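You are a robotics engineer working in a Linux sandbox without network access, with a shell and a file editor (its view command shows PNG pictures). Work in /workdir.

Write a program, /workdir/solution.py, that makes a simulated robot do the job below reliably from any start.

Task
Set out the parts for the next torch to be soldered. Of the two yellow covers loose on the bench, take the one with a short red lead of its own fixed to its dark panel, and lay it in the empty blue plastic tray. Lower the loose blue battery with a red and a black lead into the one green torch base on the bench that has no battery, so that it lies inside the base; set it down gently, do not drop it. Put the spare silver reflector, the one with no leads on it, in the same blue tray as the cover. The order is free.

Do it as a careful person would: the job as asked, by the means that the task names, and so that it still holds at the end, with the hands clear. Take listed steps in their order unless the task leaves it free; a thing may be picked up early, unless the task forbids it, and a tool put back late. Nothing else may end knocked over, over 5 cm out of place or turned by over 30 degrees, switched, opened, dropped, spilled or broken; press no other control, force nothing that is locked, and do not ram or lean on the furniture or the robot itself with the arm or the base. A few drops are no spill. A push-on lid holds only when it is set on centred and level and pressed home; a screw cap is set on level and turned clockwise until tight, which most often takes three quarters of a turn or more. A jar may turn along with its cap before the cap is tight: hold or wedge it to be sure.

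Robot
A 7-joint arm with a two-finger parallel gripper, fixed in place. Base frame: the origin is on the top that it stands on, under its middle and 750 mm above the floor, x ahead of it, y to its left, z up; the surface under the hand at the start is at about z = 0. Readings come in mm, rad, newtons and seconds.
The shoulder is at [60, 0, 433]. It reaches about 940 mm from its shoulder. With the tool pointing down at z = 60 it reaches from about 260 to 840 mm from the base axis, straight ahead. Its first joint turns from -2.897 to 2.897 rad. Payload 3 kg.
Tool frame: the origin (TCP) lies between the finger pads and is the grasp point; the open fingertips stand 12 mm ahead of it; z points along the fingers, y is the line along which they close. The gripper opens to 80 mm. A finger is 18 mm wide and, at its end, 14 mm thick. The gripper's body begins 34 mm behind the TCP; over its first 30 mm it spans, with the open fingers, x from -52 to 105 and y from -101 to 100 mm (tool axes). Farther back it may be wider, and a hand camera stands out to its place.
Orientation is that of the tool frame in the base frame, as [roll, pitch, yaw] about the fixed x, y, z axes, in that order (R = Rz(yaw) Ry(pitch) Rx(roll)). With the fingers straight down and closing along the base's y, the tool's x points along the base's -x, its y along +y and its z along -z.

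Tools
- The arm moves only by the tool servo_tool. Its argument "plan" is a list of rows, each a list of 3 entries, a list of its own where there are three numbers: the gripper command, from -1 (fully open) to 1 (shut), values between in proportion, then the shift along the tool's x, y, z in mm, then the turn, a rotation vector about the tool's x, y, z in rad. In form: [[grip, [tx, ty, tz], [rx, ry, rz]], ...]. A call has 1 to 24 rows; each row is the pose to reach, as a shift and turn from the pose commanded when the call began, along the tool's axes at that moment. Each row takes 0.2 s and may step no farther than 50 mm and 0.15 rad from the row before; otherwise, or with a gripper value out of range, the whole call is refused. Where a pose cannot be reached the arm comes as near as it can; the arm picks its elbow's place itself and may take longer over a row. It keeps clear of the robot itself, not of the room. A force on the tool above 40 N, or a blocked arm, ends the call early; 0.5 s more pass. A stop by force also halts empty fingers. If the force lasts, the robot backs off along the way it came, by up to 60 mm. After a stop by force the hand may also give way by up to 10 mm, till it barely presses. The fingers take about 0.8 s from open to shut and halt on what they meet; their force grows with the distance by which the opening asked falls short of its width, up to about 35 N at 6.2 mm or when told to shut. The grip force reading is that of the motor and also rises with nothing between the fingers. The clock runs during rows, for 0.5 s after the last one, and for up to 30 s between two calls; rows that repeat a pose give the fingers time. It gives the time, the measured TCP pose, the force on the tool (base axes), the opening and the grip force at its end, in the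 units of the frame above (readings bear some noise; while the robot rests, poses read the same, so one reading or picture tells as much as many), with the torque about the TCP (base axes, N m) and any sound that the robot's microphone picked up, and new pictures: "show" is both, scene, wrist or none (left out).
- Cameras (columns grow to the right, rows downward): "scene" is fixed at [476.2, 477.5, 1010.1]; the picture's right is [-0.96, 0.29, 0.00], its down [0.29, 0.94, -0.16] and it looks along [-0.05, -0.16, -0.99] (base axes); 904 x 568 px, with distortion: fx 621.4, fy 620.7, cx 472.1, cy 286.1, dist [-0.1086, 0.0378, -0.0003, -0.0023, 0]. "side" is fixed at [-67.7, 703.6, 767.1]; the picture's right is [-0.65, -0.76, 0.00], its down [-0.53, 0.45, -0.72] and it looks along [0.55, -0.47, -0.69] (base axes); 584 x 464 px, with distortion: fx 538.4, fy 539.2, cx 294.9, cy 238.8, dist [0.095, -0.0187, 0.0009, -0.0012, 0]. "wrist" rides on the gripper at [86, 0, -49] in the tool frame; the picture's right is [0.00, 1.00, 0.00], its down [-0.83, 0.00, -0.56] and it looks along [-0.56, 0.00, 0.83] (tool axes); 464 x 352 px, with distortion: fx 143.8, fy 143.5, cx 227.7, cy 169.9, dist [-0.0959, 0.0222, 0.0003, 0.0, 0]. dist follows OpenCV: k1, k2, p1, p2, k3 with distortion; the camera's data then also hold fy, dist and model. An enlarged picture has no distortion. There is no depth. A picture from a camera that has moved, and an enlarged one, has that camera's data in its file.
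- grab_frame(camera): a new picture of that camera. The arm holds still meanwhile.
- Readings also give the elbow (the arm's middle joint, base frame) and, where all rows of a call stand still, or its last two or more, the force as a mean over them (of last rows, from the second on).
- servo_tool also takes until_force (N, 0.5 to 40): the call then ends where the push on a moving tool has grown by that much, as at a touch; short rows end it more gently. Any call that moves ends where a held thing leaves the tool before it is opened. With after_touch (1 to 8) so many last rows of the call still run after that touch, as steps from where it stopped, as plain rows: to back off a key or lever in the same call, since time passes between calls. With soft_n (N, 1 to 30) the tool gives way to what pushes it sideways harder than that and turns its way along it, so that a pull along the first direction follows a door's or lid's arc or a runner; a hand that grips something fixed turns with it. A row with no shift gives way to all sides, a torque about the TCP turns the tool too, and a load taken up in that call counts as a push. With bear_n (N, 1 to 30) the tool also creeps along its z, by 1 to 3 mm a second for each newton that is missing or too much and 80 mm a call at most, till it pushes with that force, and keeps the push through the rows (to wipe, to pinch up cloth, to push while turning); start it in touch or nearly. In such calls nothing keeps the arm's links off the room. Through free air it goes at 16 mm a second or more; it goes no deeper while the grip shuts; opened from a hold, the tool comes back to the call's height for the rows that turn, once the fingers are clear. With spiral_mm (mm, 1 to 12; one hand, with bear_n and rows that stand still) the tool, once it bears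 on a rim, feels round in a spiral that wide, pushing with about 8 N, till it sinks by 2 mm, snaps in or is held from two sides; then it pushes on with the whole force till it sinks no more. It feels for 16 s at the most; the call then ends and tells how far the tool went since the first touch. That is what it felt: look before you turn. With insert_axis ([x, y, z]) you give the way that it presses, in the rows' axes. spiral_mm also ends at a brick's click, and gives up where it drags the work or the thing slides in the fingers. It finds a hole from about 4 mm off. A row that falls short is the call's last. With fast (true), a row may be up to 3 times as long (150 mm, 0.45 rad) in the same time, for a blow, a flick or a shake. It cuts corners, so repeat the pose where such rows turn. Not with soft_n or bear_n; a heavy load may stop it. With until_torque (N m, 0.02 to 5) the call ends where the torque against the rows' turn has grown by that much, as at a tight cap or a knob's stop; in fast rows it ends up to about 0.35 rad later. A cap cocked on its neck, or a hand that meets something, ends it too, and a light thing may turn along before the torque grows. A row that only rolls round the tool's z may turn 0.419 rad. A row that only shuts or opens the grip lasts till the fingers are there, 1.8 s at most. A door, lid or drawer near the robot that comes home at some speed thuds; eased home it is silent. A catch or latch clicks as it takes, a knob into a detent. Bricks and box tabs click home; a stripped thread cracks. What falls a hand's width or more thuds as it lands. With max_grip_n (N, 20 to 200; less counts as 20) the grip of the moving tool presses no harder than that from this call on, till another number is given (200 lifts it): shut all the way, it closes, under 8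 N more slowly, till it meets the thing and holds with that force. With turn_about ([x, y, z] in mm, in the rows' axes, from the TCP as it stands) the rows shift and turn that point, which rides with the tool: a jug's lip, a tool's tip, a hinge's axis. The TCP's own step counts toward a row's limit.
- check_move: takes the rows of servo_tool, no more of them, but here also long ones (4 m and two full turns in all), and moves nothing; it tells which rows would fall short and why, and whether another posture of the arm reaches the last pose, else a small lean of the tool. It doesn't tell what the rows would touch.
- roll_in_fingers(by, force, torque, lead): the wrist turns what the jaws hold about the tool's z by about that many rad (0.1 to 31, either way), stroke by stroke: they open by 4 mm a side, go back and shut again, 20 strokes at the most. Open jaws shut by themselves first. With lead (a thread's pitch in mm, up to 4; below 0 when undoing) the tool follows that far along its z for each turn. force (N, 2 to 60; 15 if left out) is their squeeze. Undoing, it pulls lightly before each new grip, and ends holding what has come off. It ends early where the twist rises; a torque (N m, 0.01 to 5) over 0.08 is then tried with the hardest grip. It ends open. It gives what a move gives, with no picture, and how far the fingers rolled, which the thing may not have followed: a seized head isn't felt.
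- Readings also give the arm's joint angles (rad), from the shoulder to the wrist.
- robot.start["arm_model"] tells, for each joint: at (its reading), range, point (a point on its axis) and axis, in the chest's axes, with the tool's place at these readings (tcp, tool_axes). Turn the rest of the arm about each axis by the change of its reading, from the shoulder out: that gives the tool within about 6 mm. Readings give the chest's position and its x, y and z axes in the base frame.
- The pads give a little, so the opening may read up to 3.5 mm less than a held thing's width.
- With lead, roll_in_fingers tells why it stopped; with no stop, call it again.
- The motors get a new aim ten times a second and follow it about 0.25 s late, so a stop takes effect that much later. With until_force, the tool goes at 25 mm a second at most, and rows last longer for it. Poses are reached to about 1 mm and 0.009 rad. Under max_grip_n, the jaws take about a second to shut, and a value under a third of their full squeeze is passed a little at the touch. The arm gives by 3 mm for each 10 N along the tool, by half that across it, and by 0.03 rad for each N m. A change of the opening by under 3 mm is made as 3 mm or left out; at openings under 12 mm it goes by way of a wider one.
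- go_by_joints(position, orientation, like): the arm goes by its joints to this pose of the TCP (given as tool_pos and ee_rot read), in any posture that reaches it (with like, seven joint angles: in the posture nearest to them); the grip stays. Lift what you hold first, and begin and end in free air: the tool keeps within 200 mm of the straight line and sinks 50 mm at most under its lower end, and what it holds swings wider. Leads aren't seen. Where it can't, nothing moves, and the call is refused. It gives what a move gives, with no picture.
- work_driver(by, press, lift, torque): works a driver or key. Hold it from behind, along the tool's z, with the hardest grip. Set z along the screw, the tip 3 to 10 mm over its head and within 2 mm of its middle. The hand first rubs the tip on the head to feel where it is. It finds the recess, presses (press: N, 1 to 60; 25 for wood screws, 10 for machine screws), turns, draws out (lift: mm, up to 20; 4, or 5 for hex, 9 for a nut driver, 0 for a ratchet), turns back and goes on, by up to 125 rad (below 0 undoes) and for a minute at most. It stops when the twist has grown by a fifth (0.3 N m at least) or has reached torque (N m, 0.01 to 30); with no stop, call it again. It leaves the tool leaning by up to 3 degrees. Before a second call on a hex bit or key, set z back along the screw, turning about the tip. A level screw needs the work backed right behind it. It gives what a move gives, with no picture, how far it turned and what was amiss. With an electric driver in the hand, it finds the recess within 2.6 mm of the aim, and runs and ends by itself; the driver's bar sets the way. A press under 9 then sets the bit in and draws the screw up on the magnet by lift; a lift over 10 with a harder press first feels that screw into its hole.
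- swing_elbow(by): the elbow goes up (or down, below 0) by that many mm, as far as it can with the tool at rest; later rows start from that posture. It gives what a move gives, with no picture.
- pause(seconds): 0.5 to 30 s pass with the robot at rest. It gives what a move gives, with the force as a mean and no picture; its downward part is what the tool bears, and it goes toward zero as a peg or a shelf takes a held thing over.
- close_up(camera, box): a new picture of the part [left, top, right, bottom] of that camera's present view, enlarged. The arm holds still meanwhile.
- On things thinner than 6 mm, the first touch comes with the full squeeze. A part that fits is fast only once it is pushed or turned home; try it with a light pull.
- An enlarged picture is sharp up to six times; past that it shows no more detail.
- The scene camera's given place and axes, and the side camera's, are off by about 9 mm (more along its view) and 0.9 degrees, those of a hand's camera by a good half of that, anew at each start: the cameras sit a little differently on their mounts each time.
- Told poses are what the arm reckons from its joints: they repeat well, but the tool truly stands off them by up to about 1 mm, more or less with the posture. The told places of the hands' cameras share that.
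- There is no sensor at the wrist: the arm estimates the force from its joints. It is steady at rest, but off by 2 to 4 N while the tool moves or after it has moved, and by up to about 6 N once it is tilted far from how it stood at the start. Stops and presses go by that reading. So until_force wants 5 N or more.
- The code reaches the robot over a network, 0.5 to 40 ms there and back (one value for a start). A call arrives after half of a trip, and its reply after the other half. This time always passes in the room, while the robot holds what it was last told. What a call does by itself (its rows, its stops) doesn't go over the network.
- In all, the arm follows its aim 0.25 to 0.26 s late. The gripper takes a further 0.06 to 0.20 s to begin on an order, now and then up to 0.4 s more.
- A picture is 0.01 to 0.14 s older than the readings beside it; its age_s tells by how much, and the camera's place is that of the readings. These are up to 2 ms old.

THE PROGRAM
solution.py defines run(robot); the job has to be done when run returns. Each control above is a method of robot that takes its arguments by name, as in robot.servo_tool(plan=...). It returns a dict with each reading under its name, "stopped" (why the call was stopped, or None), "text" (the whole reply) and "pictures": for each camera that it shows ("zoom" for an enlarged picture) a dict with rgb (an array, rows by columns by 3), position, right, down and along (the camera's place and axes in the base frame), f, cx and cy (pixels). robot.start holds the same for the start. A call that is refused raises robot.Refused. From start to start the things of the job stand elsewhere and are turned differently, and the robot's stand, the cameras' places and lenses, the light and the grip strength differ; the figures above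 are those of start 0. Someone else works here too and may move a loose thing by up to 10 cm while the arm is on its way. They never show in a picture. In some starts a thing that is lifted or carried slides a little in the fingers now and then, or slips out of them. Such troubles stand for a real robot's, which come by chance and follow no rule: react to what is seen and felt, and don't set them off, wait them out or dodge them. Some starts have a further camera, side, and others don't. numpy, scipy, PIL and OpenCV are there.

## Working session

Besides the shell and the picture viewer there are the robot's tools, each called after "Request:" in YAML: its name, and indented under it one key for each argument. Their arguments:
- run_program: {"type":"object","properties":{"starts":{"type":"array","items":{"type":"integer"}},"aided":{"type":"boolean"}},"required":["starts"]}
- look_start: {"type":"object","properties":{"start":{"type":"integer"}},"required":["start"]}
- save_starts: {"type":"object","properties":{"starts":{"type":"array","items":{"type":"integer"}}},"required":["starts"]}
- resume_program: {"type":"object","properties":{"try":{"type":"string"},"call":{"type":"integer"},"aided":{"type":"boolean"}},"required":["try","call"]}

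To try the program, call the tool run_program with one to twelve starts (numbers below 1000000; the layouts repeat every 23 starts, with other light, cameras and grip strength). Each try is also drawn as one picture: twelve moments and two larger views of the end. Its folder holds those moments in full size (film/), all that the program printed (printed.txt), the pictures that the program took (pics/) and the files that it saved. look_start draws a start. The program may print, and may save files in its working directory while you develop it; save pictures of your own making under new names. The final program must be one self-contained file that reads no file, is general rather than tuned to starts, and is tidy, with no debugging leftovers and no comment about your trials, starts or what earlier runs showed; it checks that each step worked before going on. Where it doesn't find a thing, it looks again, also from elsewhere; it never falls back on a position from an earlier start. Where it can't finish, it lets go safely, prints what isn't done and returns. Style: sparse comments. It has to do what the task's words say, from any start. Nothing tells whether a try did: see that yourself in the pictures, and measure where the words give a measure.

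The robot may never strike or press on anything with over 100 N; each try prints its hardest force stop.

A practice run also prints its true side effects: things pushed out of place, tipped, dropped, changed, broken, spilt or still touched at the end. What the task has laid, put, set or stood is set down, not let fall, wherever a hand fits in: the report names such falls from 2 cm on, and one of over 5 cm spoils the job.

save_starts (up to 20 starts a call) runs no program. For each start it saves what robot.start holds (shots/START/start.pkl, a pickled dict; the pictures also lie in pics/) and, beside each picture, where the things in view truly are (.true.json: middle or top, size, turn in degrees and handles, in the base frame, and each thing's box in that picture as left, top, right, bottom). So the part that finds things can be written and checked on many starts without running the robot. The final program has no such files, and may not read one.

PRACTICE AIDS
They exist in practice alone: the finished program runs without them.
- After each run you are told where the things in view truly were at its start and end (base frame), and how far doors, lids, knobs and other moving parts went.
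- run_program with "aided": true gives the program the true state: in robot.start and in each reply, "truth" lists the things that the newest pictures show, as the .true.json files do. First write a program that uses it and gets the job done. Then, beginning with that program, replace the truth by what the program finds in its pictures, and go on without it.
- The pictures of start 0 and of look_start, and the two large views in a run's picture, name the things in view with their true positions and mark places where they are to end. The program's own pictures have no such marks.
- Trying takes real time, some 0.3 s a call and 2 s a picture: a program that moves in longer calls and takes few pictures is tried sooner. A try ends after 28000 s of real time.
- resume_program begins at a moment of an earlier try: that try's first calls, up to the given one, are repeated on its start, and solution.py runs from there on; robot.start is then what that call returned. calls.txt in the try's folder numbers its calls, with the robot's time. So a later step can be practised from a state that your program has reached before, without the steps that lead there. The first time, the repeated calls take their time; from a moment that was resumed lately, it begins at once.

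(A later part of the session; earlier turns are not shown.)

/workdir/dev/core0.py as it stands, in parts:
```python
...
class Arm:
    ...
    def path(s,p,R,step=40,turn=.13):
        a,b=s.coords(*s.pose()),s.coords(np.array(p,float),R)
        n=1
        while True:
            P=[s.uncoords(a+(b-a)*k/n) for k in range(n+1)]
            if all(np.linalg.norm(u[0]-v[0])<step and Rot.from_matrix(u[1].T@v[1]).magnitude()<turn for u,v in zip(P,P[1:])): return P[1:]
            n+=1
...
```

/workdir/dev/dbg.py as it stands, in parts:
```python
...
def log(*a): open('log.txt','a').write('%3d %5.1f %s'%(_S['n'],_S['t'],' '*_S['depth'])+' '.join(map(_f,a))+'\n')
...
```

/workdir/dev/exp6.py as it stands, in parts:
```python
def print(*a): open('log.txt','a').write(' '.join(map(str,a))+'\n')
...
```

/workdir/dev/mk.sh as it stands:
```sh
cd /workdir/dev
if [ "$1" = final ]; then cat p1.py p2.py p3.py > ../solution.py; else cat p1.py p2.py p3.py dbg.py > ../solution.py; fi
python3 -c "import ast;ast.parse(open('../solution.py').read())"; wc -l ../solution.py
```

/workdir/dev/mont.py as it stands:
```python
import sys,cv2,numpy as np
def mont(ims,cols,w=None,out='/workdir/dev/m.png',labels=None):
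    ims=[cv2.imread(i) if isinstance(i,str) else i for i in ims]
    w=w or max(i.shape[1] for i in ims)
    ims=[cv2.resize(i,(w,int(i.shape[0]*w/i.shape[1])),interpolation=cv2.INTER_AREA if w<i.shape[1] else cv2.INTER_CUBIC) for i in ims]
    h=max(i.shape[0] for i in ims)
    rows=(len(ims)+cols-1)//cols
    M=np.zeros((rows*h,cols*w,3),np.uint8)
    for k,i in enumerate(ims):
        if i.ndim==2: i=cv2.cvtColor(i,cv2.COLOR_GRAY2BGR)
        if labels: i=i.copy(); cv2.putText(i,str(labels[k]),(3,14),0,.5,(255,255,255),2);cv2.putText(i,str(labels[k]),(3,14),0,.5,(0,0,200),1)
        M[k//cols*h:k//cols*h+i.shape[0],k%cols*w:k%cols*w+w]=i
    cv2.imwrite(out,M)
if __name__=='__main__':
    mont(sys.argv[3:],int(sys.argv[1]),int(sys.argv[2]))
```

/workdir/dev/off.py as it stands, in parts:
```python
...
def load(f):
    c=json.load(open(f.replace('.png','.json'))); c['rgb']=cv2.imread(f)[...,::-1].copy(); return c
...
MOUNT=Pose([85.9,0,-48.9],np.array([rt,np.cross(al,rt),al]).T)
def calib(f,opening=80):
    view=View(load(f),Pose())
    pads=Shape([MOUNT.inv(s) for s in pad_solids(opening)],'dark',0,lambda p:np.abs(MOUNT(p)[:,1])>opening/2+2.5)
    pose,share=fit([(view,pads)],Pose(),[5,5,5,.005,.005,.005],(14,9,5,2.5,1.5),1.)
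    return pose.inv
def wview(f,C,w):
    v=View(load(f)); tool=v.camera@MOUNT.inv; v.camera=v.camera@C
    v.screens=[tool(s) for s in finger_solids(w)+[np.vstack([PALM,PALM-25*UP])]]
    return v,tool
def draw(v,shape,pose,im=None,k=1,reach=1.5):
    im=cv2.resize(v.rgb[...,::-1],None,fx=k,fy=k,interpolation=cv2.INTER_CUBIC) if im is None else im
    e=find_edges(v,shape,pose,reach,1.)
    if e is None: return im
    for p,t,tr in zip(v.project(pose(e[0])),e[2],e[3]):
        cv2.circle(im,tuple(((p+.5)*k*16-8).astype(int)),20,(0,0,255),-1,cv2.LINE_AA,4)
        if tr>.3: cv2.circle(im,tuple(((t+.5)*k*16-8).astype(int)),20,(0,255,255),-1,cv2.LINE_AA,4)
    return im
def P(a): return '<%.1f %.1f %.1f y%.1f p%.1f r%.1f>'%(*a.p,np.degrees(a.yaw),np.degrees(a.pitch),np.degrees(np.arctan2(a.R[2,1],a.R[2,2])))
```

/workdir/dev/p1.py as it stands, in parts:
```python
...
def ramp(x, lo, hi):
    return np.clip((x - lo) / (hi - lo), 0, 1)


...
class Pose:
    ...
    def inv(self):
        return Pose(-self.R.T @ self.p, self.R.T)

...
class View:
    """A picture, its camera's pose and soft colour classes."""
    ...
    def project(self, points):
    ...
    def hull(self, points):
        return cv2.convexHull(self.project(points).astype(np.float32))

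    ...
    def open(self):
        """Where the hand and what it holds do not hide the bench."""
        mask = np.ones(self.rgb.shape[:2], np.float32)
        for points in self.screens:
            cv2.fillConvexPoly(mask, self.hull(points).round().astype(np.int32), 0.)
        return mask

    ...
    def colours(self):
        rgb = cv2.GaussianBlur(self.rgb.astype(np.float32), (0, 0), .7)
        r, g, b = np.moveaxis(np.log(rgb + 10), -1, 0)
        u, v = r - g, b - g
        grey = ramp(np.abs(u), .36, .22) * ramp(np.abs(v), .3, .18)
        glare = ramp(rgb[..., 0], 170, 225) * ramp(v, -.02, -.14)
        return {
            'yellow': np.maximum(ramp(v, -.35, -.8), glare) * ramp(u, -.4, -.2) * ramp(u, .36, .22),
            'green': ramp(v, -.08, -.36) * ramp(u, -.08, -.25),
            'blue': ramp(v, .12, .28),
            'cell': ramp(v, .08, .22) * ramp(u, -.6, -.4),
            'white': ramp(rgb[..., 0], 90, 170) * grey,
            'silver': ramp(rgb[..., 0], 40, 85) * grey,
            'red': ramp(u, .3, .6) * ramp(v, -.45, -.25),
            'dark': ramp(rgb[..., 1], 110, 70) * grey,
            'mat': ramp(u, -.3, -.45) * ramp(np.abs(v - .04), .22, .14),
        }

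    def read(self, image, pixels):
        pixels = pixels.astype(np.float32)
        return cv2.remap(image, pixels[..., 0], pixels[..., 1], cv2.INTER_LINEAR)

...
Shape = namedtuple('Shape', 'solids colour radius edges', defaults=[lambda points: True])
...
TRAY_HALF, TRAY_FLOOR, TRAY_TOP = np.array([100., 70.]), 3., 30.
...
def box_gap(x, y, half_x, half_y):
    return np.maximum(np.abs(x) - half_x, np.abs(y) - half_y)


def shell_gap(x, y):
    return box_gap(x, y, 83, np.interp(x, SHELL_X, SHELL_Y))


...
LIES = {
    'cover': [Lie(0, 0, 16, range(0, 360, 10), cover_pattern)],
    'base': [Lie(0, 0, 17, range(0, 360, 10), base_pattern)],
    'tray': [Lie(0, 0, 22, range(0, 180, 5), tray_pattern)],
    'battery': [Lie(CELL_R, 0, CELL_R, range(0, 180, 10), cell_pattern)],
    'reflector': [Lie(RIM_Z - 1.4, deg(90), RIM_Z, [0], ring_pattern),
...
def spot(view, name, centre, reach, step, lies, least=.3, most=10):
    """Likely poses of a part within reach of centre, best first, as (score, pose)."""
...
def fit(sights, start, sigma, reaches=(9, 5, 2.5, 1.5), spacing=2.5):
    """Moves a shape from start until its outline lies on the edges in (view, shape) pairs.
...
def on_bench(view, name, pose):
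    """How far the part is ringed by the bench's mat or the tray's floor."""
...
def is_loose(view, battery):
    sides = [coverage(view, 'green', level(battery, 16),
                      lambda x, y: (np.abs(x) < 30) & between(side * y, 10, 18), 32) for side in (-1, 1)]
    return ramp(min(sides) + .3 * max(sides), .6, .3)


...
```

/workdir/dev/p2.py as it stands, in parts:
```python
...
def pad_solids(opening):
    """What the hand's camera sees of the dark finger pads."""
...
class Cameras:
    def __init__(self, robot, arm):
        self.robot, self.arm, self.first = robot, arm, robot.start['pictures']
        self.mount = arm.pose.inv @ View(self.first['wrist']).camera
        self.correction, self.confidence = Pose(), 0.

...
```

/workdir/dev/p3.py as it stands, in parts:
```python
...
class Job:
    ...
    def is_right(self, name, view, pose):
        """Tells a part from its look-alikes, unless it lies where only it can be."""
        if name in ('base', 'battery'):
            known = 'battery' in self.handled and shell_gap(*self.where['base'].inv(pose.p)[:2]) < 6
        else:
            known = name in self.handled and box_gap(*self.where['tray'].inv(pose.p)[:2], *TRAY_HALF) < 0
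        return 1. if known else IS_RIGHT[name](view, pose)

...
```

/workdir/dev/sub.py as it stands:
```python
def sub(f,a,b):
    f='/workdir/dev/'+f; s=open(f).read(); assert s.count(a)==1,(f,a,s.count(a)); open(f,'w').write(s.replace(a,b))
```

View /workdir/dev/m.png

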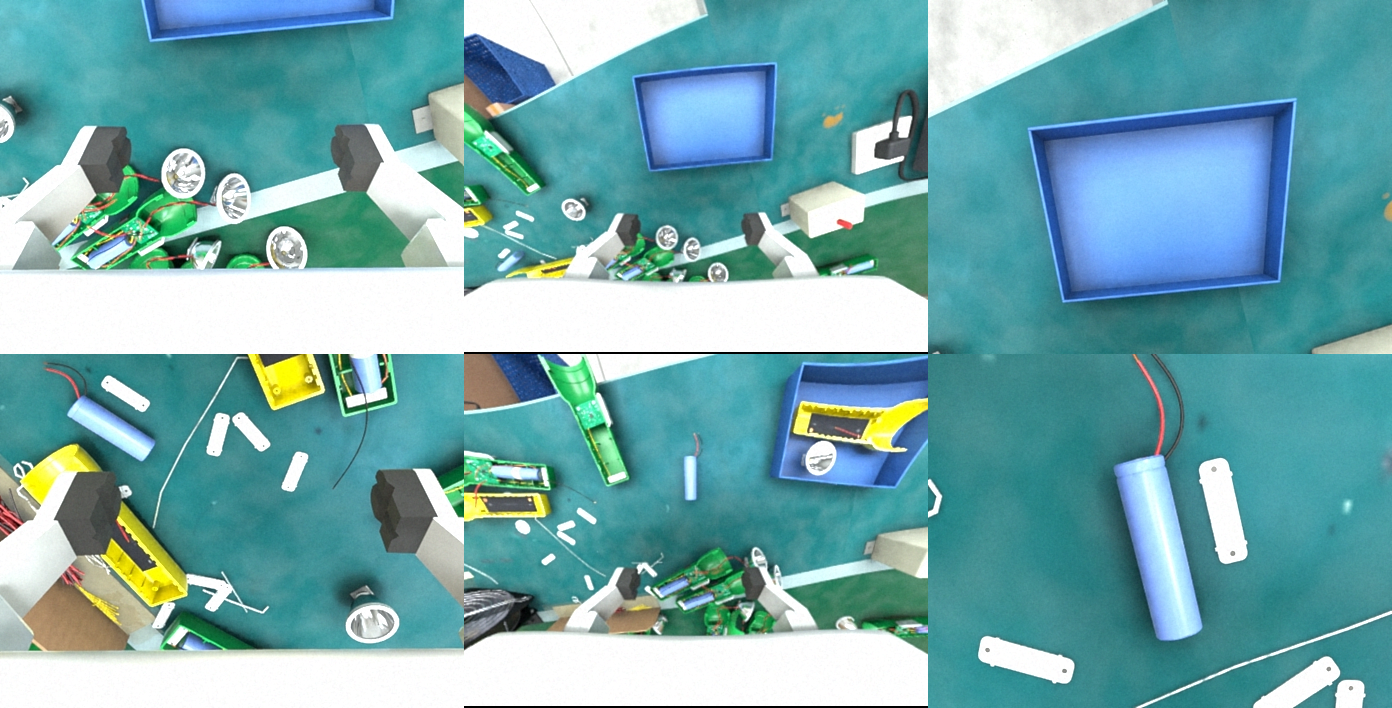

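```bash
cd /workdir/dev; cat > w1.py <<'E'
import sys; sys.path.insert(0,'/workdir/dev')
from off import *
d='/workdir/runs/031_start750019/pics/'
C=calib(d+'011_zoom.png')
v,t=wview(d+'140_wrist.png',C,80)
px=v.project(np.array([415,412,14.])).round().astype(int); print(px)
print(v.rgb[px[1],px[0]-9:px[0]+10].T)
print(v.colours['cell'][px[1],px[0]-9:px[0]+10])
for s,p in spot(v,'battery',[415,412],160,2,LIES['battery']): print(round(s,2),P(p),round(on_bench(v,'battery',p),2),round(is_loose(v,p),2))
im=cv2.imread(d+'006_zoom.png')[...,::-1]; print(im[145,105],im[170,100],im[150,120],im[150,150],im[150,350],im[170,355],im[150,320])
v2=View(load(d+'006_zoom.png'))
mont([v.rgb[...,::-1],(v.colours['cell']*255).astype(np.uint8),(v.colours['mat']*255).astype(np.uint8),(v.colours['blue']*255).astype(np.uint8),(v2.colours['dark']*255).astype(np.uint8),(v.colours['green']*255).astype(np.uint8)],3,464)
E
python w1.py
```

```text
[227 123]
[[ 75  75 100 152 177 201 216 221 226 225 213 195 173 149  96  64  62  66  64]
 [144 140 154 204 230 249 255 253 254 255 253 243 226 204 153 125 130 138 139]
 [163 166 194 244 255 255 255 253 252 255 255 255 255 247 198 158 153 158 156]]
[0.02 0.23 0.82 0.56 0.1  0.   0.   0.   0.   0.   0.   0.   0.25 0.7  0.91 0.16 0.   0.   0.  ]
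0.66 <259.0 408.0 9.0 y80.0 p0.0 r0.0> 0.81 1.0
[104 111 108] [93 94 93] [62 64 63] [ 47 149 152] [108 112 111] [111 112 110] [ 71 157 161]
```

View /workdir/dev/m.png

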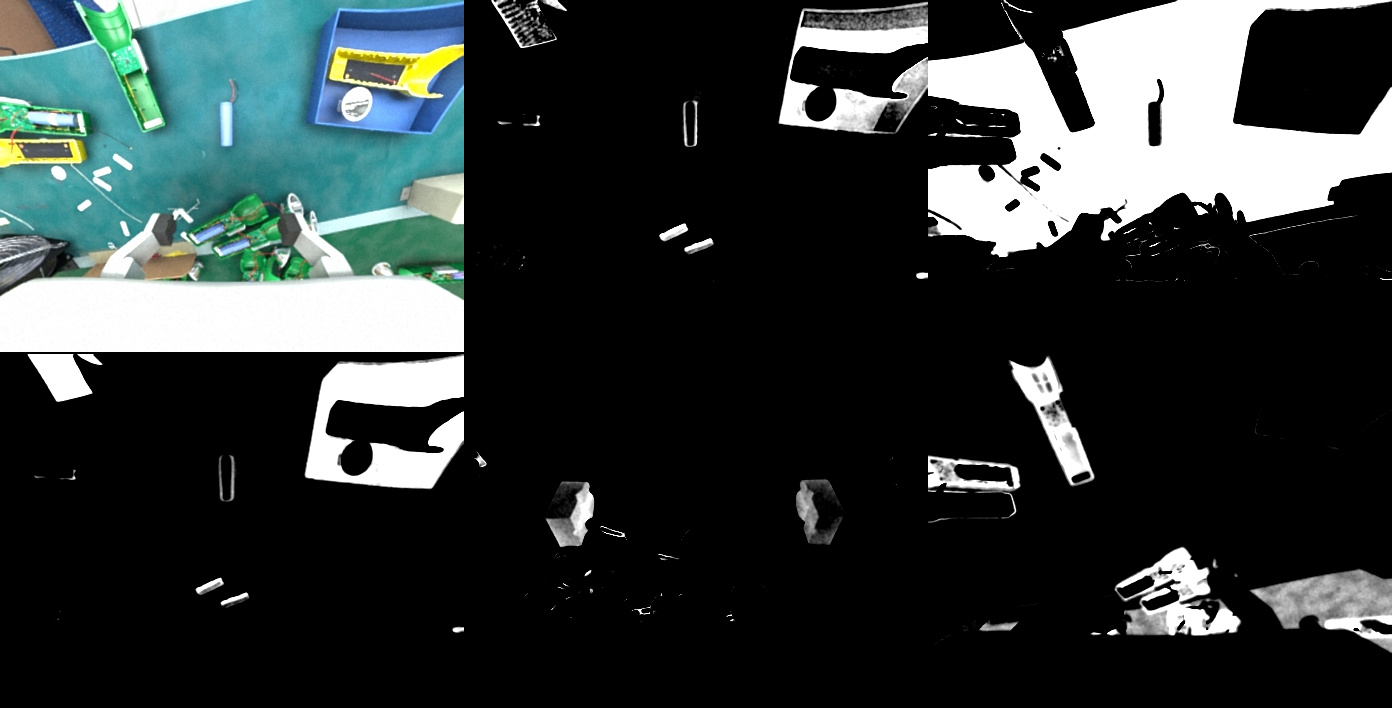

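Request:
save_starts:
  starts: [200,201,202,203,204,205,206,207,208,209,210,211,212,213,214,215,216,217,218,219]

```text
shots/200: start.pkl, pics/000_scene.true.json, pics/000_wrist.true.json, pics/000_side.true.json
shots/201: start.pkl, pics/000_scene.true.json, pics/000_wrist.true.json, pics/000_side.true.json
shots/202: start.pkl, pics/000_scene.true.json, pics/000_wrist.true.json, pics/000_side.true.json
shots/203: start.pkl, pics/000_scene.true.json, pics/000_wrist.true.json, pics/000_side.true.json
shots/204: start.pkl, pics/000_scene.true.json, pics/000_wrist.true.json, pics/000_side.true.json
shots/205: start.pkl, pics/000_scene.true.json, pics/000_wrist.true.json, pics/000_side.true.json
shots/206: start.pkl, pics/000_scene.true.json, pics/000_wrist.true.json, pics/000_side.true.json
shots/207: start.pkl, pics/000_scene.true.json, pics/000_wrist.true.json, pics/000_side.true.json
shots/208: start.pkl, pics/000_scene.true.json, pics/000_wrist.true.json, pics/000_side.true.json
shots/209: start.pkl, pics/000_scene.true.json, pics/000_wrist.true.json, pics/000_side.true.json
shots/210: start.pkl, pics/000_scene.true.json, pics/000_wrist.true.json, pics/000_side.true.json
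shots/211: start.pkl, pics/000_scene.true.json, pics/000_wrist.true.json, pics/000_side.true.json
shots/212: start.pkl, pics/000_scene.true.json, pics/000_wrist.true.json, pics/000_side.true.json
shots/213: start.pkl, pics/000_scene.true.json, pics/000_wrist.true.json, pics/000_side.true.json
shots/214: start.pkl, pics/000_scene.true.json, pics/000_wrist.true.json, pics/000_side.true.json
shots/215: start.pkl, pics/000_scene.true.json, pics/000_wrist.true.json, pics/000_side.true.json
shots/216: start.pkl, pics/000_scene.true.json, pics/000_wrist.true.json, pics/000_side.true.json
shots/217: start.pkl, pics/000_scene.true.json, pics/000_wrist.true.json, pics/000_side.true.json
shots/218: start.pkl, pics/000_scene.true.json, pics/000_wrist.true.json, pics/000_side.true.json
shots/219: start.pkl, pics/000_scene.true.json, pics/000_wrist.true.json, pics/000_side.true.json
```

Request:
save_starts:
  starts: [220,221,222,223,224,225,226,227,228,229,230,231,232,233,234,235,236,237,238,239]

```text
shots/220: start.pkl, pics/000_scene.true.json, pics/000_wrist.true.json, pics/000_side.true.json
shots/221: start.pkl, pics/000_scene.true.json, pics/000_wrist.true.json, pics/000_side.true.json
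shots/222: start.pkl, pics/000_scene.true.json, pics/000_wrist.true.json, pics/000_side.true.json
shots/223: start.pkl, pics/000_scene.true.json, pics/000_wrist.true.json, pics/000_side.true.json
shots/224: start.pkl, pics/000_scene.true.json, pics/000_wrist.true.json, pics/000_side.true.json
shots/225: start.pkl, pics/000_scene.true.json, pics/000_wrist.true.json, pics/000_side.true.json
shots/226: start.pkl, pics/000_scene.true.json, pics/000_wrist.true.json, pics/000_side.true.json
shots/227: start.pkl, pics/000_scene.true.json, pics/000_wrist.true.json, pics/000_side.true.json
shots/228: start.pkl, pics/000_scene.true.json, pics/000_wrist.true.json, pics/000_side.true.json
shots/229: start.pkl, pics/000_scene.true.json, pics/000_wrist.true.json, pics/000_side.true.json
shots/230: start.pkl, pics/000_scene.true.json, pics/000_wrist.true.json, pics/000_side.true.json
shots/231: start.pkl, pics/000_scene.true.json, pics/000_wrist.true.json, pics/000_side.true.json
shots/232: start.pkl, pics/000_scene.true.json, pics/000_wrist.true.json, pics/000_side.true.json
shots/233: start.pkl, pics/000_scene.true.json, pics/000_wrist.true.json, pics/000_side.true.json
shots/234: start.pkl, pics/000_scene.true.json, pics/000_wrist.true.json, pics/000_side.true.json
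shots/235: start.pkl, pics/000_scene.true.json, pics/000_wrist.true.json, pics/000_side.true.json
shots/236: start.pkl, pics/000_scene.true.json, pics/000_wrist.true.json, pics/000_side.true.json
shots/237: start.pkl, pics/000_scene.true.json, pics/000_wrist.true.json, pics/000_side.true.json
shots/238: start.pkl, pics/000_scene.true.json, pics/000_wrist.true.json, pics/000_side.true.json
shots/239: start.pkl, pics/000_scene.true.json, pics/000_wrist.true.json, pics/000_side.true.json
```

Request:
save_starts:
  starts: [240,241,242,243,244,245,246,247,248,249,250,251,252,253,254,255,256,257,258,259]

```text
shots/240: start.pkl, pics/000_scene.true.json, pics/000_wrist.true.json, pics/000_side.true.json
shots/241: start.pkl, pics/000_scene.true.json, pics/000_wrist.true.json, pics/000_side.true.json
shots/242: start.pkl, pics/000_scene.true.json, pics/000_wrist.true.json, pics/000_side.true.json
shots/243: start.pkl, pics/000_scene.true.json, pics/000_wrist.true.json, pics/000_side.true.json
shots/244: start.pkl, pics/000_scene.true.json, pics/000_wrist.true.json, pics/000_side.true.json
shots/245: start.pkl, pics/000_scene.true.json, pics/000_wrist.true.json, pics/000_side.true.json
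shots/246: start.pkl, pics/000_scene.true.json, pics/000_wrist.true.json, pics/000_side.true.json
shots/247: start.pkl, pics/000_scene.true.json, pics/000_wrist.true.json, pics/000_side.true.json
shots/248: start.pkl, pics/000_scene.true.json, pics/000_wrist.true.json, pics/000_side.true.json
shots/249: start.pkl, pics/000_scene.true.json, pics/000_wrist.true.json, pics/000_side.true.json
shots/250: start.pkl, pics/000_scene.true.json, pics/000_wrist.true.json, pics/000_side.true.json
shots/251: start.pkl, pics/000_scene.true.json, pics/000_wrist.true.json, pics/000_side.true.json
shots/252: start.pkl, pics/000_scene.true.json, pics/000_wrist.true.json, pics/000_side.true.json
shots/253: start.pkl, pics/000_scene.true.json, pics/000_wrist.true.json, pics/000_side.true.json
shots/254: start.pkl, pics/000_scene.true.json, pics/000_wrist.true.json, pics/000_side.true.json
shots/255: start.pkl, pics/000_scene.true.json, pics/000_wrist.true.json, pics/000_side.true.json
shots/256: start.pkl, pics/000_scene.true.json, pics/000_wrist.true.json, pics/000_side.true.json
shots/257: start.pkl, pics/000_scene.true.json, pics/000_wrist.true.json, pics/000_side.true.json
shots/258: start.pkl, pics/000_scene.true.json, pics/000_wrist.true.json, pics/000_side.true.json
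shots/259: start.pkl, pics/000_scene.true.json, pics/000_wrist.true.json, pics/000_side.true.json
```

Request:
save_starts:
  starts: [260,261,262,263,264,265,266,267,268,269,270,271,272,273,274,275,276,277,278,279]

```text
shots/260: start.pkl, pics/000_scene.true.json, pics/000_wrist.true.json, pics/000_side.true.json
shots/261: start.pkl, pics/000_scene.true.json, pics/000_wrist.true.json, pics/000_side.true.json
shots/262: start.pkl, pics/000_scene.true.json, pics/000_wrist.true.json, pics/000_side.true.json
shots/263: start.pkl, pics/000_scene.true.json, pics/000_wrist.true.json, pics/000_side.true.json
shots/264: start.pkl, pics/000_scene.true.json, pics/000_wrist.true.json, pics/000_side.true.json
shots/265: start.pkl, pics/000_scene.true.json, pics/000_wrist.true.json, pics/000_side.true.json
shots/266: start.pkl, pics/000_scene.true.json, pics/000_wrist.true.json, pics/000_side.true.json
shots/267: start.pkl, pics/000_scene.true.json, pics/000_wrist.true.json, pics/000_side.true.json
shots/268: start.pkl, pics/000_scene.true.json, pics/000_wrist.true.json, pics/000_side.true.json
shots/269: start.pkl, pics/000_scene.true.json, pics/000_wrist.true.json, pics/000_side.true.json
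shots/270: start.pkl, pics/000_scene.true.json, pics/000_wrist.true.json, pics/000_side.true.json
shots/271: start.pkl, pics/000_scene.true.json, pics/000_wrist.true.json, pics/000_side.true.json
shots/272: start.pkl, pics/000_scene.true.json, pics/000_wrist.true.json, pics/000_side.true.json
shots/273: start.pkl, pics/000_scene.true.json, pics/000_wrist.true.json, pics/000_side.true.json
shots/274: start.pkl, pics/000_scene.true.json, pics/000_wrist.true.json, pics/000_side.true.json
shots/275: start.pkl, pics/000_scene.true.json, pics/000_wrist.true.json, pics/000_side.true.json
shots/276: start.pkl, pics/000_scene.true.json, pics/000_wrist.true.json, pics/000_side.true.json
shots/277: start.pkl, pics/000_scene.true.json, pics/000_wrist.true.json, pics/000_side.true.json
shots/278: start.pkl, pics/000_scene.true.json, pics/000_wrist.true.json, pics/000_side.true.json
shots/279: start.pkl, pics/000_scene.true.json, pics/000_wrist.true.json, pics/000_side.true.json
```

Request:
save_starts:
  starts: [280,281,282,283,284,285,286,287,288,289,290,291,292,293,294,295,296,297,298,750019]

```text
shots/280: start.pkl, pics/000_scene.true.json, pics/000_wrist.true.json, pics/000_side.true.json
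shots/281: start.pkl, pics/000_scene.true.json, pics/000_wrist.true.json, pics/000_side.true.json
shots/282: start.pkl, pics/000_scene.true.json, pics/000_wrist.true.json, pics/000_side.true.json
shots/283: start.pkl, pics/000_scene.true.json, pics/000_wrist.true.json, pics/000_side.true.json
shots/284: start.pkl, pics/000_scene.true.json, pics/000_wrist.true.json, pics/000_side.true.json
shots/285: start.pkl, pics/000_scene.true.json, pics/000_wrist.true.json, pics/000_side.true.json
shots/286: start.pkl, pics/000_scene.true.json, pics/000_wrist.true.json, pics/000_side.true.json
shots/287: start.pkl, pics/000_scene.true.json, pics/000_wrist.true.json, pics/000_side.true.json
shots/288: start.pkl, pics/000_scene.true.json, pics/000_wrist.true.json, pics/000_side.true.json
shots/289: start.pkl, pics/000_scene.true.json, pics/000_wrist.true.json, pics/000_side.true.json
shots/290: start.pkl, pics/000_scene.true.json, pics/000_wrist.true.json, pics/000_side.true.json
shots/291: start.pkl, pics/000_scene.true.json, pics/000_wrist.true.json, pics/000_side.true.json
shots/292: start.pkl, pics/000_scene.true.json, pics/000_wrist.true.json, pics/000_side.true.json
shots/293: start.pkl, pics/000_scene.true.json, pics/000_wrist.true.json, pics/000_side.true.json
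shots/294: start.pkl, pics/000_scene.true.json, pics/000_wrist.true.json, pics/000_side.true.json
shots/295: start.pkl, pics/000_scene.true.json, pics/000_wrist.true.json, pics/000_side.true.json
shots/296: start.pkl, pics/000_scene.true.json, pics/000_wrist.true.json, pics/000_side.true.json
shots/297: start.pkl, pics/000_scene.true.json, pics/000_wrist.true.json, pics/000_side.true.json
shots/298: start.pkl, pics/000_scene.true.json, pics/000_wrist.true.json, pics/000_side.true.json
shots/750019: start.pkl, pics/000_scene.true.json, pics/000_wrist.true.json, pics/000_side.true.json
```

```bash
cd /workdir/dev; cat > w2.py <<'E'
import sys,glob,os,pickle; sys.path.insert(0,'/workdir/dev')
from off import *
rows=[]
for d in sorted(glob.glob('/workdir/shots/*')):
    s=int(os.path.basename(d)); r=[s]
    for cam in('wrist','scene'):
        v=View(load(d+'/pics/000_%s.png'%cam)); m=v.colours['mat']>.7
        rgb=v.rgb.astype(float); lg=np.log(rgb+10)
        teal=m&((lg[...,2]-lg[...,1])>-.12)
        med=np.median(rgb[teal],0); l=np.log(med+10)
        hp=rgb[...,1]-cv2.GaussianBlur(rgb[...,1],(0,0),1.5)
        r+=[med[1],l[0]-l[1],l[2]-l[1],np.median(np.abs(hp[teal]))]
        if cam=='wrist':
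            tool=v.camera@MOUNT.inv
            pm=np.zeros(m.shape,np.uint8)
            for sd in pad_solids(80): cv2.fillConvexPoly(pm,v.hull(tool(sd)).round().astype(np.int32),1)
            pm=cv2.erode(pm,np.ones((7,7)))>0
            pal=np.median(rgb[310:345,150:300].reshape(-1,3),0); lp=np.log(pal+10)
            r+=[np.percentile(rgb[...,1][pm],70),pal[1],lp[0]-lp[1],lp[2]-lp[1]]
    rows.append(r)
A=np.array(rows); np.save('light.npy',A)
N=['wG','wu','wv','wnoise','pad','palmG','palm u','palm v','sG','su','sv','snoise']
for k,n in enumerate(N,1):
    o=np.argsort(A[:,k]); print(n,np.percentile(A[:,k],[0,5,50,95,100]).round(2),'low',A[o[:4],0].astype(int),'high',A[o[::-1][:5],0].astype(int),'| 750019:',A[A[:,0]==750019,k].round(2))
E
python w2.py
```

```text
wG [ 73.    84.95 100.   122.   154.  ] low [  5 222  31 234] high [750019    249    200     38    247] | 750019: [154.]
wu [-0.91 -0.84 -0.76 -0.69 -0.59] low [257 267  36 269] high [285 263  19 297 200] | 750019: [-0.77]
wv [-0.05 -0.01  0.03  0.07  0.1 ] low [285 214 208  18] high [ 37 258   4 257   3] | 750019: [0.04]
wnoise [0.59 0.68 1.07 1.71 1.87] low [211  28  12 214] high [274 241  38 298 256] | 750019: [1.69]
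pad [ 41.    44.04  59.   135.2  176.  ] low [  8 222 217 226] high [277 291 216 267 248] | 750019: [124.2]
palmG [107.   126.95 154.   191.05 232.  ] low [256 217 234   8] high [   216 750019     13    265     21] | 750019: [230.]
palm u [-0.09 -0.07 -0.02  0.03  0.17] low [257   2  38   4] high [239   9 285 214 263] | 750019: [-0.04]
palm v [-0.22 -0.07 -0.03  0.02  0.06] low [  9 239 285 214] high [257  37   4 269 242] | 750019: [-0.02]
sG [ 76.   83.9 106.5 123.1 144. ] low [287 220 206 248] high [286 244  13 205 296] | 750019: [98.]
su [-0.84 -0.79 -0.73 -0.67 -0.64] low [262 293 281  38] high [229 275  19  11  39] | 750019: [-0.73]
sv [-0.04  0.    0.04  0.09  0.12] low [ 39 236 275 297] high [  7 210  37 262 270] | 750019: [0.05]
snoise [0.64 0.73 1.09 1.84 1.99] low [217 206 268 242] high [ 16 266 260  17 200] | 750019: [1.62]
```

```bash
cd /workdir/dev; python - <<'E'
from mont import mont
import cv2
S=[277,291,216,267,248,249,5,222,285,257,9,239]
mont([cv2.imread('/workdir/shots/%d/pics/000_wrist.png'%s)[60:290,90:370] for s in S],4,336,labels=S)
E
```

```text
(no output)
```

View /workdir/dev/m.png

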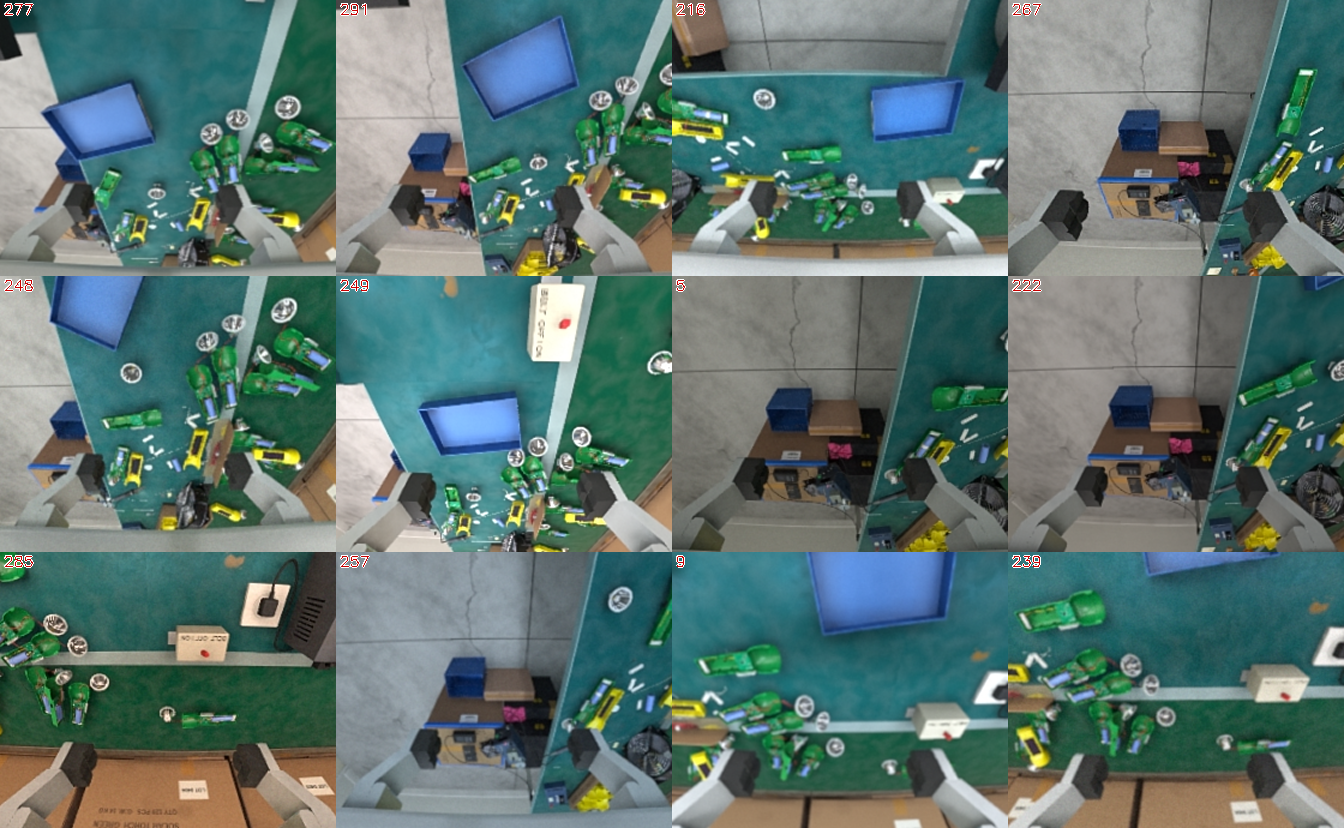

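```bash
cd /workdir/dev; cp p1.py p1_old.py; python - <<'E'
from sub import sub
sub('p1.py','''        glare = ramp(rgb[..., 0], 170, 225) * ramp(v, -.02, -.14)
        return {''','''        glare = ramp(rgb[..., 0], 170, 225) * ramp(v, -.02, -.14)
        mat = ramp(u, -.3, -.45) * ramp(np.abs(v - .04), .22, .14)
        # Brightness is judged against the mat; where blue is burnt out, the hue is taken from beside it.
        level = np.median(rgb[mat > .7, 1]) if (mat > .7).mean() > .03 else 110
        bright = rgb * np.clip(110 / level, .6, 1.4)
        burnt = (rgb[..., 2] > 244) & (rgb[..., 0] < 245)
        beside = v[tuple(distance_transform_edt(burnt, return_distances=False, return_indices=True))]
        return {''')
sub('p1.py','''            'cell': ramp(v, .08, .22) * ramp(u, -.6, -.4),
            'white': ramp(rgb[..., 0], 90, 170) * grey,
            'silver': ramp(rgb[..., 0], 40, 85) * grey,''','''            'cell': ramp(np.maximum(v, beside), .08, .22) * ramp(u, -.6, -.4),
            'white': ramp(bright[..., 0], 90, 170) * grey,
            'silver': ramp(bright[..., 0], 40, 85) * grey,''')
sub('p1.py','''            'dark': ramp(rgb[..., 1], 110, 70) * grey,
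            'mat': ramp(u, -.3, -.45) * ramp(np.abs(v - .04), .22, .14),''','''            'dark': ramp(bright[..., 1], 115, 75) * grey,
            'mat': mat,''')
sub('p1.py','level = np.median','exposure = np.median')
sub('p1.py','np.clip(110 / level','np.clip(110 / exposure')
sub('p2.py','self.correction, self.confidence = Pose(), 0.','self.correction, self.confidence = Pose(), .4')
sub('p3.py','''        if name in ('base', 'battery'):
            known = 'battery' in self.handled and shell_gap(*self.where['base'].inv(pose.p)[:2]) < 6
        else:
            known = name in self.handled and box_gap(*self.where['tray'].inv(pose.p)[:2], *TRAY_HALF) < 0
''','''        on_tray = 'tray' in self.where and box_gap(*self.where['tray'].inv(pose.p)[:2], *TRAY_HALF) < 4
        if name == 'battery' and on_tray:
            return 0.  # a strip of the tray itself
        if name in ('base', 'battery'):
            known = 'battery' in self.handled and shell_gap(*self.where['base'].inv(pose.p)[:2]) < 6
        else:
            known = name in self.handled and on_tray
''')
E
python w1.py; cat > w3.py <<'E'
import sys,glob,os,re; sys.path.insert(0,'/workdir/dev')
from off import *
old={}; exec(open('/workdir/dev/p1_old.py').read(),old)
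def cal(f,V,fit_):
    view=V(load(f),Pose()); o=80
    pads=Shape([MOUNT.inv(s) for s in pad_solids(o)],'dark',0,lambda p:np.abs(MOUNT(p)[:,1])>o/2+2.5)
    pose,share=fit_([(view,pads)],Pose(),[5,5,5,.005,.005,.005],(14,9,5,2.5,1.5),1.)
    return pose.inv.p,share
for d in sorted(glob.glob('/workdir/runs/03[01]_*')+glob.glob('/workdir/runs/02[3-8]_*'))[::1]:
    z=sorted(glob.glob(d+'/pics/*_zoom.png'))
    if not z: continue
    a=cal(z[0],old['View'],fit); b=cal(z[0],View,fit)
    if abs(a[1]-b[1])>.04 or b[1]<.85 or np.abs(a[0]-b[0]).max()>.25: print(os.path.basename(d),a[0],round(a[1],2),b[0],round(b[1],2))
print('done')
E
python w3.py
```

```text
[227 123]
[[ 75  75 100 152 177 201 216 221 226 225 213 195 173 149  96  64  62  66  64]
 [144 140 154 204 230 249 255 253 254 255 253 243 226 204 153 125 130 138 139]
 [163 166 194 244 255 255 255 253 252 255 255 255 255 247 198 158 153 158 156]]
[0.02 0.23 0.82 0.56 0.56 0.56 0.56 0.56 0.56 0.7  0.7  0.7  0.7  0.7  0.91 0.16 0.   0.   0.  ]
0.66 <259.0 408.0 9.0 y80.0 p0.0 r0.0> 0.81 1.0
0.66 <417.0 416.0 9.0 y80.0 p0.0 r0.0> 0.98 1.0
[104 111 108] [93 94 93] [62 64 63] [ 47 149 152] [108 112 111] [111 112 110] [ 71 157 161]
023_start112 [  3.99  -8.53 -12.38] 0.54 [  3.99  -8.54 -12.44] 0.54
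027_start73 [  1.01  -7.   -11.68] 0.55 [  1.01  -7.14 -11.92] 0.54
031_start5001 [-0.45  1.13  1.98] 0.98 [-0.48  0.96  1.71] 0.98
031_start750019 [  4.21  -7.92 -18.47] 0.13 [ 0.61 -0.7  -8.99] 0.96
done
```

View /workdir/dev/m.png

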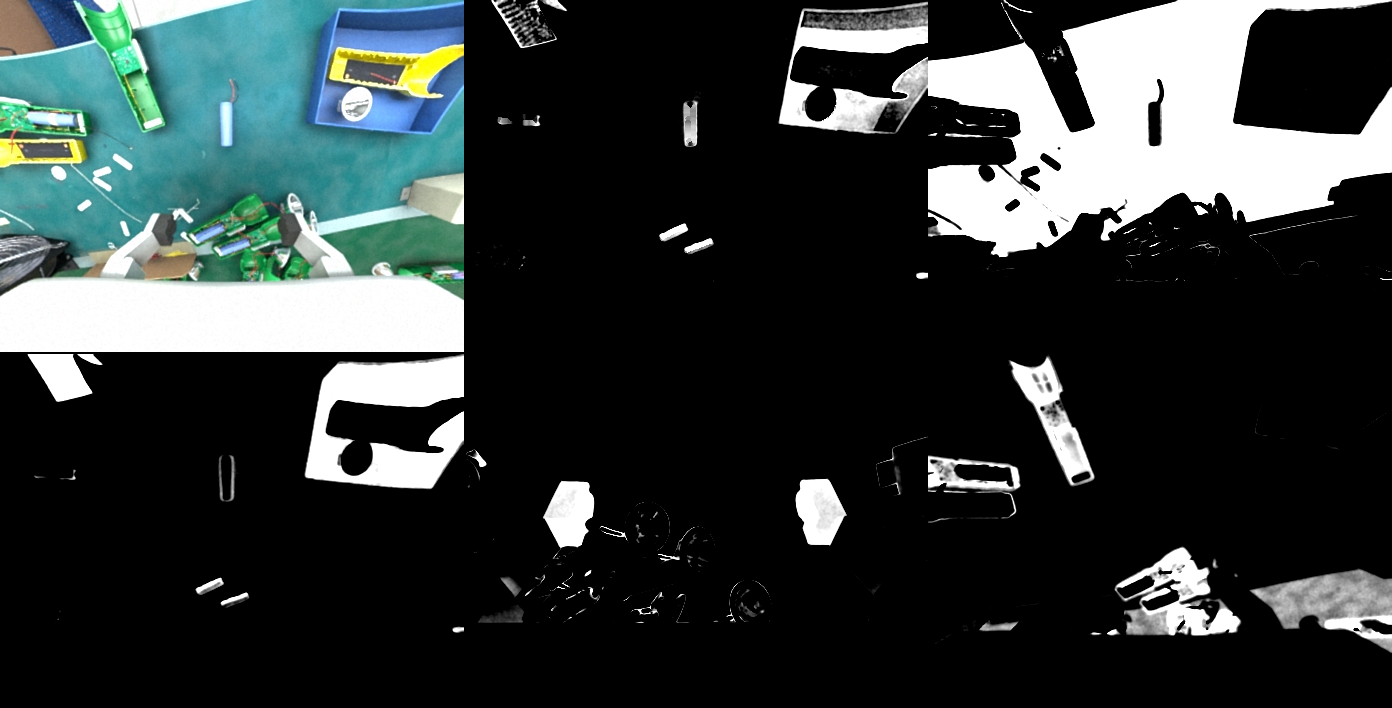

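```bash
cd /workdir/dev; grep -h calibrate ../runs/023_start112/log.txt ../runs/027_start73/log.txt | head; grep -c calibrate ../runs/0[23]*/log.txt | grep -v ":1$"; python - <<'E'
import sys,glob; sys.path.insert(0,'/workdir/dev')
from off import *
ims=[]
for d in ('023_start112','027_start73'):
    f=sorted(glob.glob('/workdir/runs/'+d+'/pics/*_zoom.png'))[0]
    view=View(load(f),Pose()); o=80
    pads=Shape([MOUNT.inv(s) for s in pad_solids(o)],'dark',0,lambda p:np.abs(MOUNT(p)[:,1])>o/2+2.5)
    for st in ([0,0,0],[6,0,0],[-6,0,0],[0,6,0],[0,-6,0],[0,0,8],[0,0,-8]):
        pose,share=fit([(view,pads)],Pose(st),[5,5,5,.005,.005,.005],(14,9,5,2.5,1.5),1.)
        print(d,st,pose.inv.p,round(share,2))
        if st==[0,0,0]: ims+= [draw(view,pads,pose),draw(view,pads,Pose())]
mont(ims,4,400)
E
```

```text
../runs/020_start112/log.txt:0
../runs/021_start112/log.txt:0
../runs/022_start112/log.txt:0
../runs/023_start112/log.txt:0
../runs/027_start73/log.txt:0
../runs/031_start750019/log.txt:2
023_start112 [0, 0, 0] [  3.99  -8.54 -12.44] 0.54
023_start112 [6, 0, 0] [  3.9   -8.55 -12.45] 0.54
023_start112 [-6, 0, 0] [  4.08  -8.54 -12.44] 0.54
023_start112 [0, 6, 0] [  3.99  -8.6  -12.43] 0.54
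023_start112 [0, -6, 0] [  3.99  -8.49 -12.46] 0.54
023_start112 [0, 0, 8] [  3.99  -8.52 -12.47] 0.54
023_start112 [0, 0, -8] [  3.99  -8.57 -12.42] 0.54
027_start73 [0, 0, 0] [  1.01  -7.14 -11.92] 0.54
027_start73 [6, 0, 0] [  0.92  -7.14 -11.92] 0.54
027_start73 [-6, 0, 0] [  1.1   -7.14 -11.91] 0.54
027_start73 [0, 6, 0] [  1.01  -7.19 -11.89] 0.54
027_start73 [0, -6, 0] [  1.01  -7.08 -11.94] 0.54
027_start73 [0, 0, 8] [  1.01  -7.11 -11.94] 0.54
027_start73 [0, 0, -8] [  1.01  -7.16 -11.89] 0.54
```

View /workdir/dev/m.png

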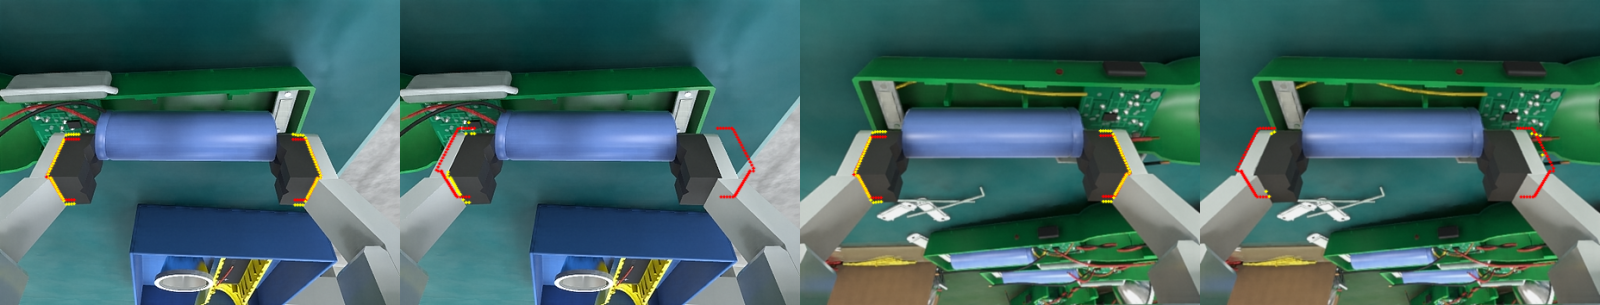

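```bash
cd /workdir/dev; sh mk.sh
```

```text
1273 ../solution.py
```

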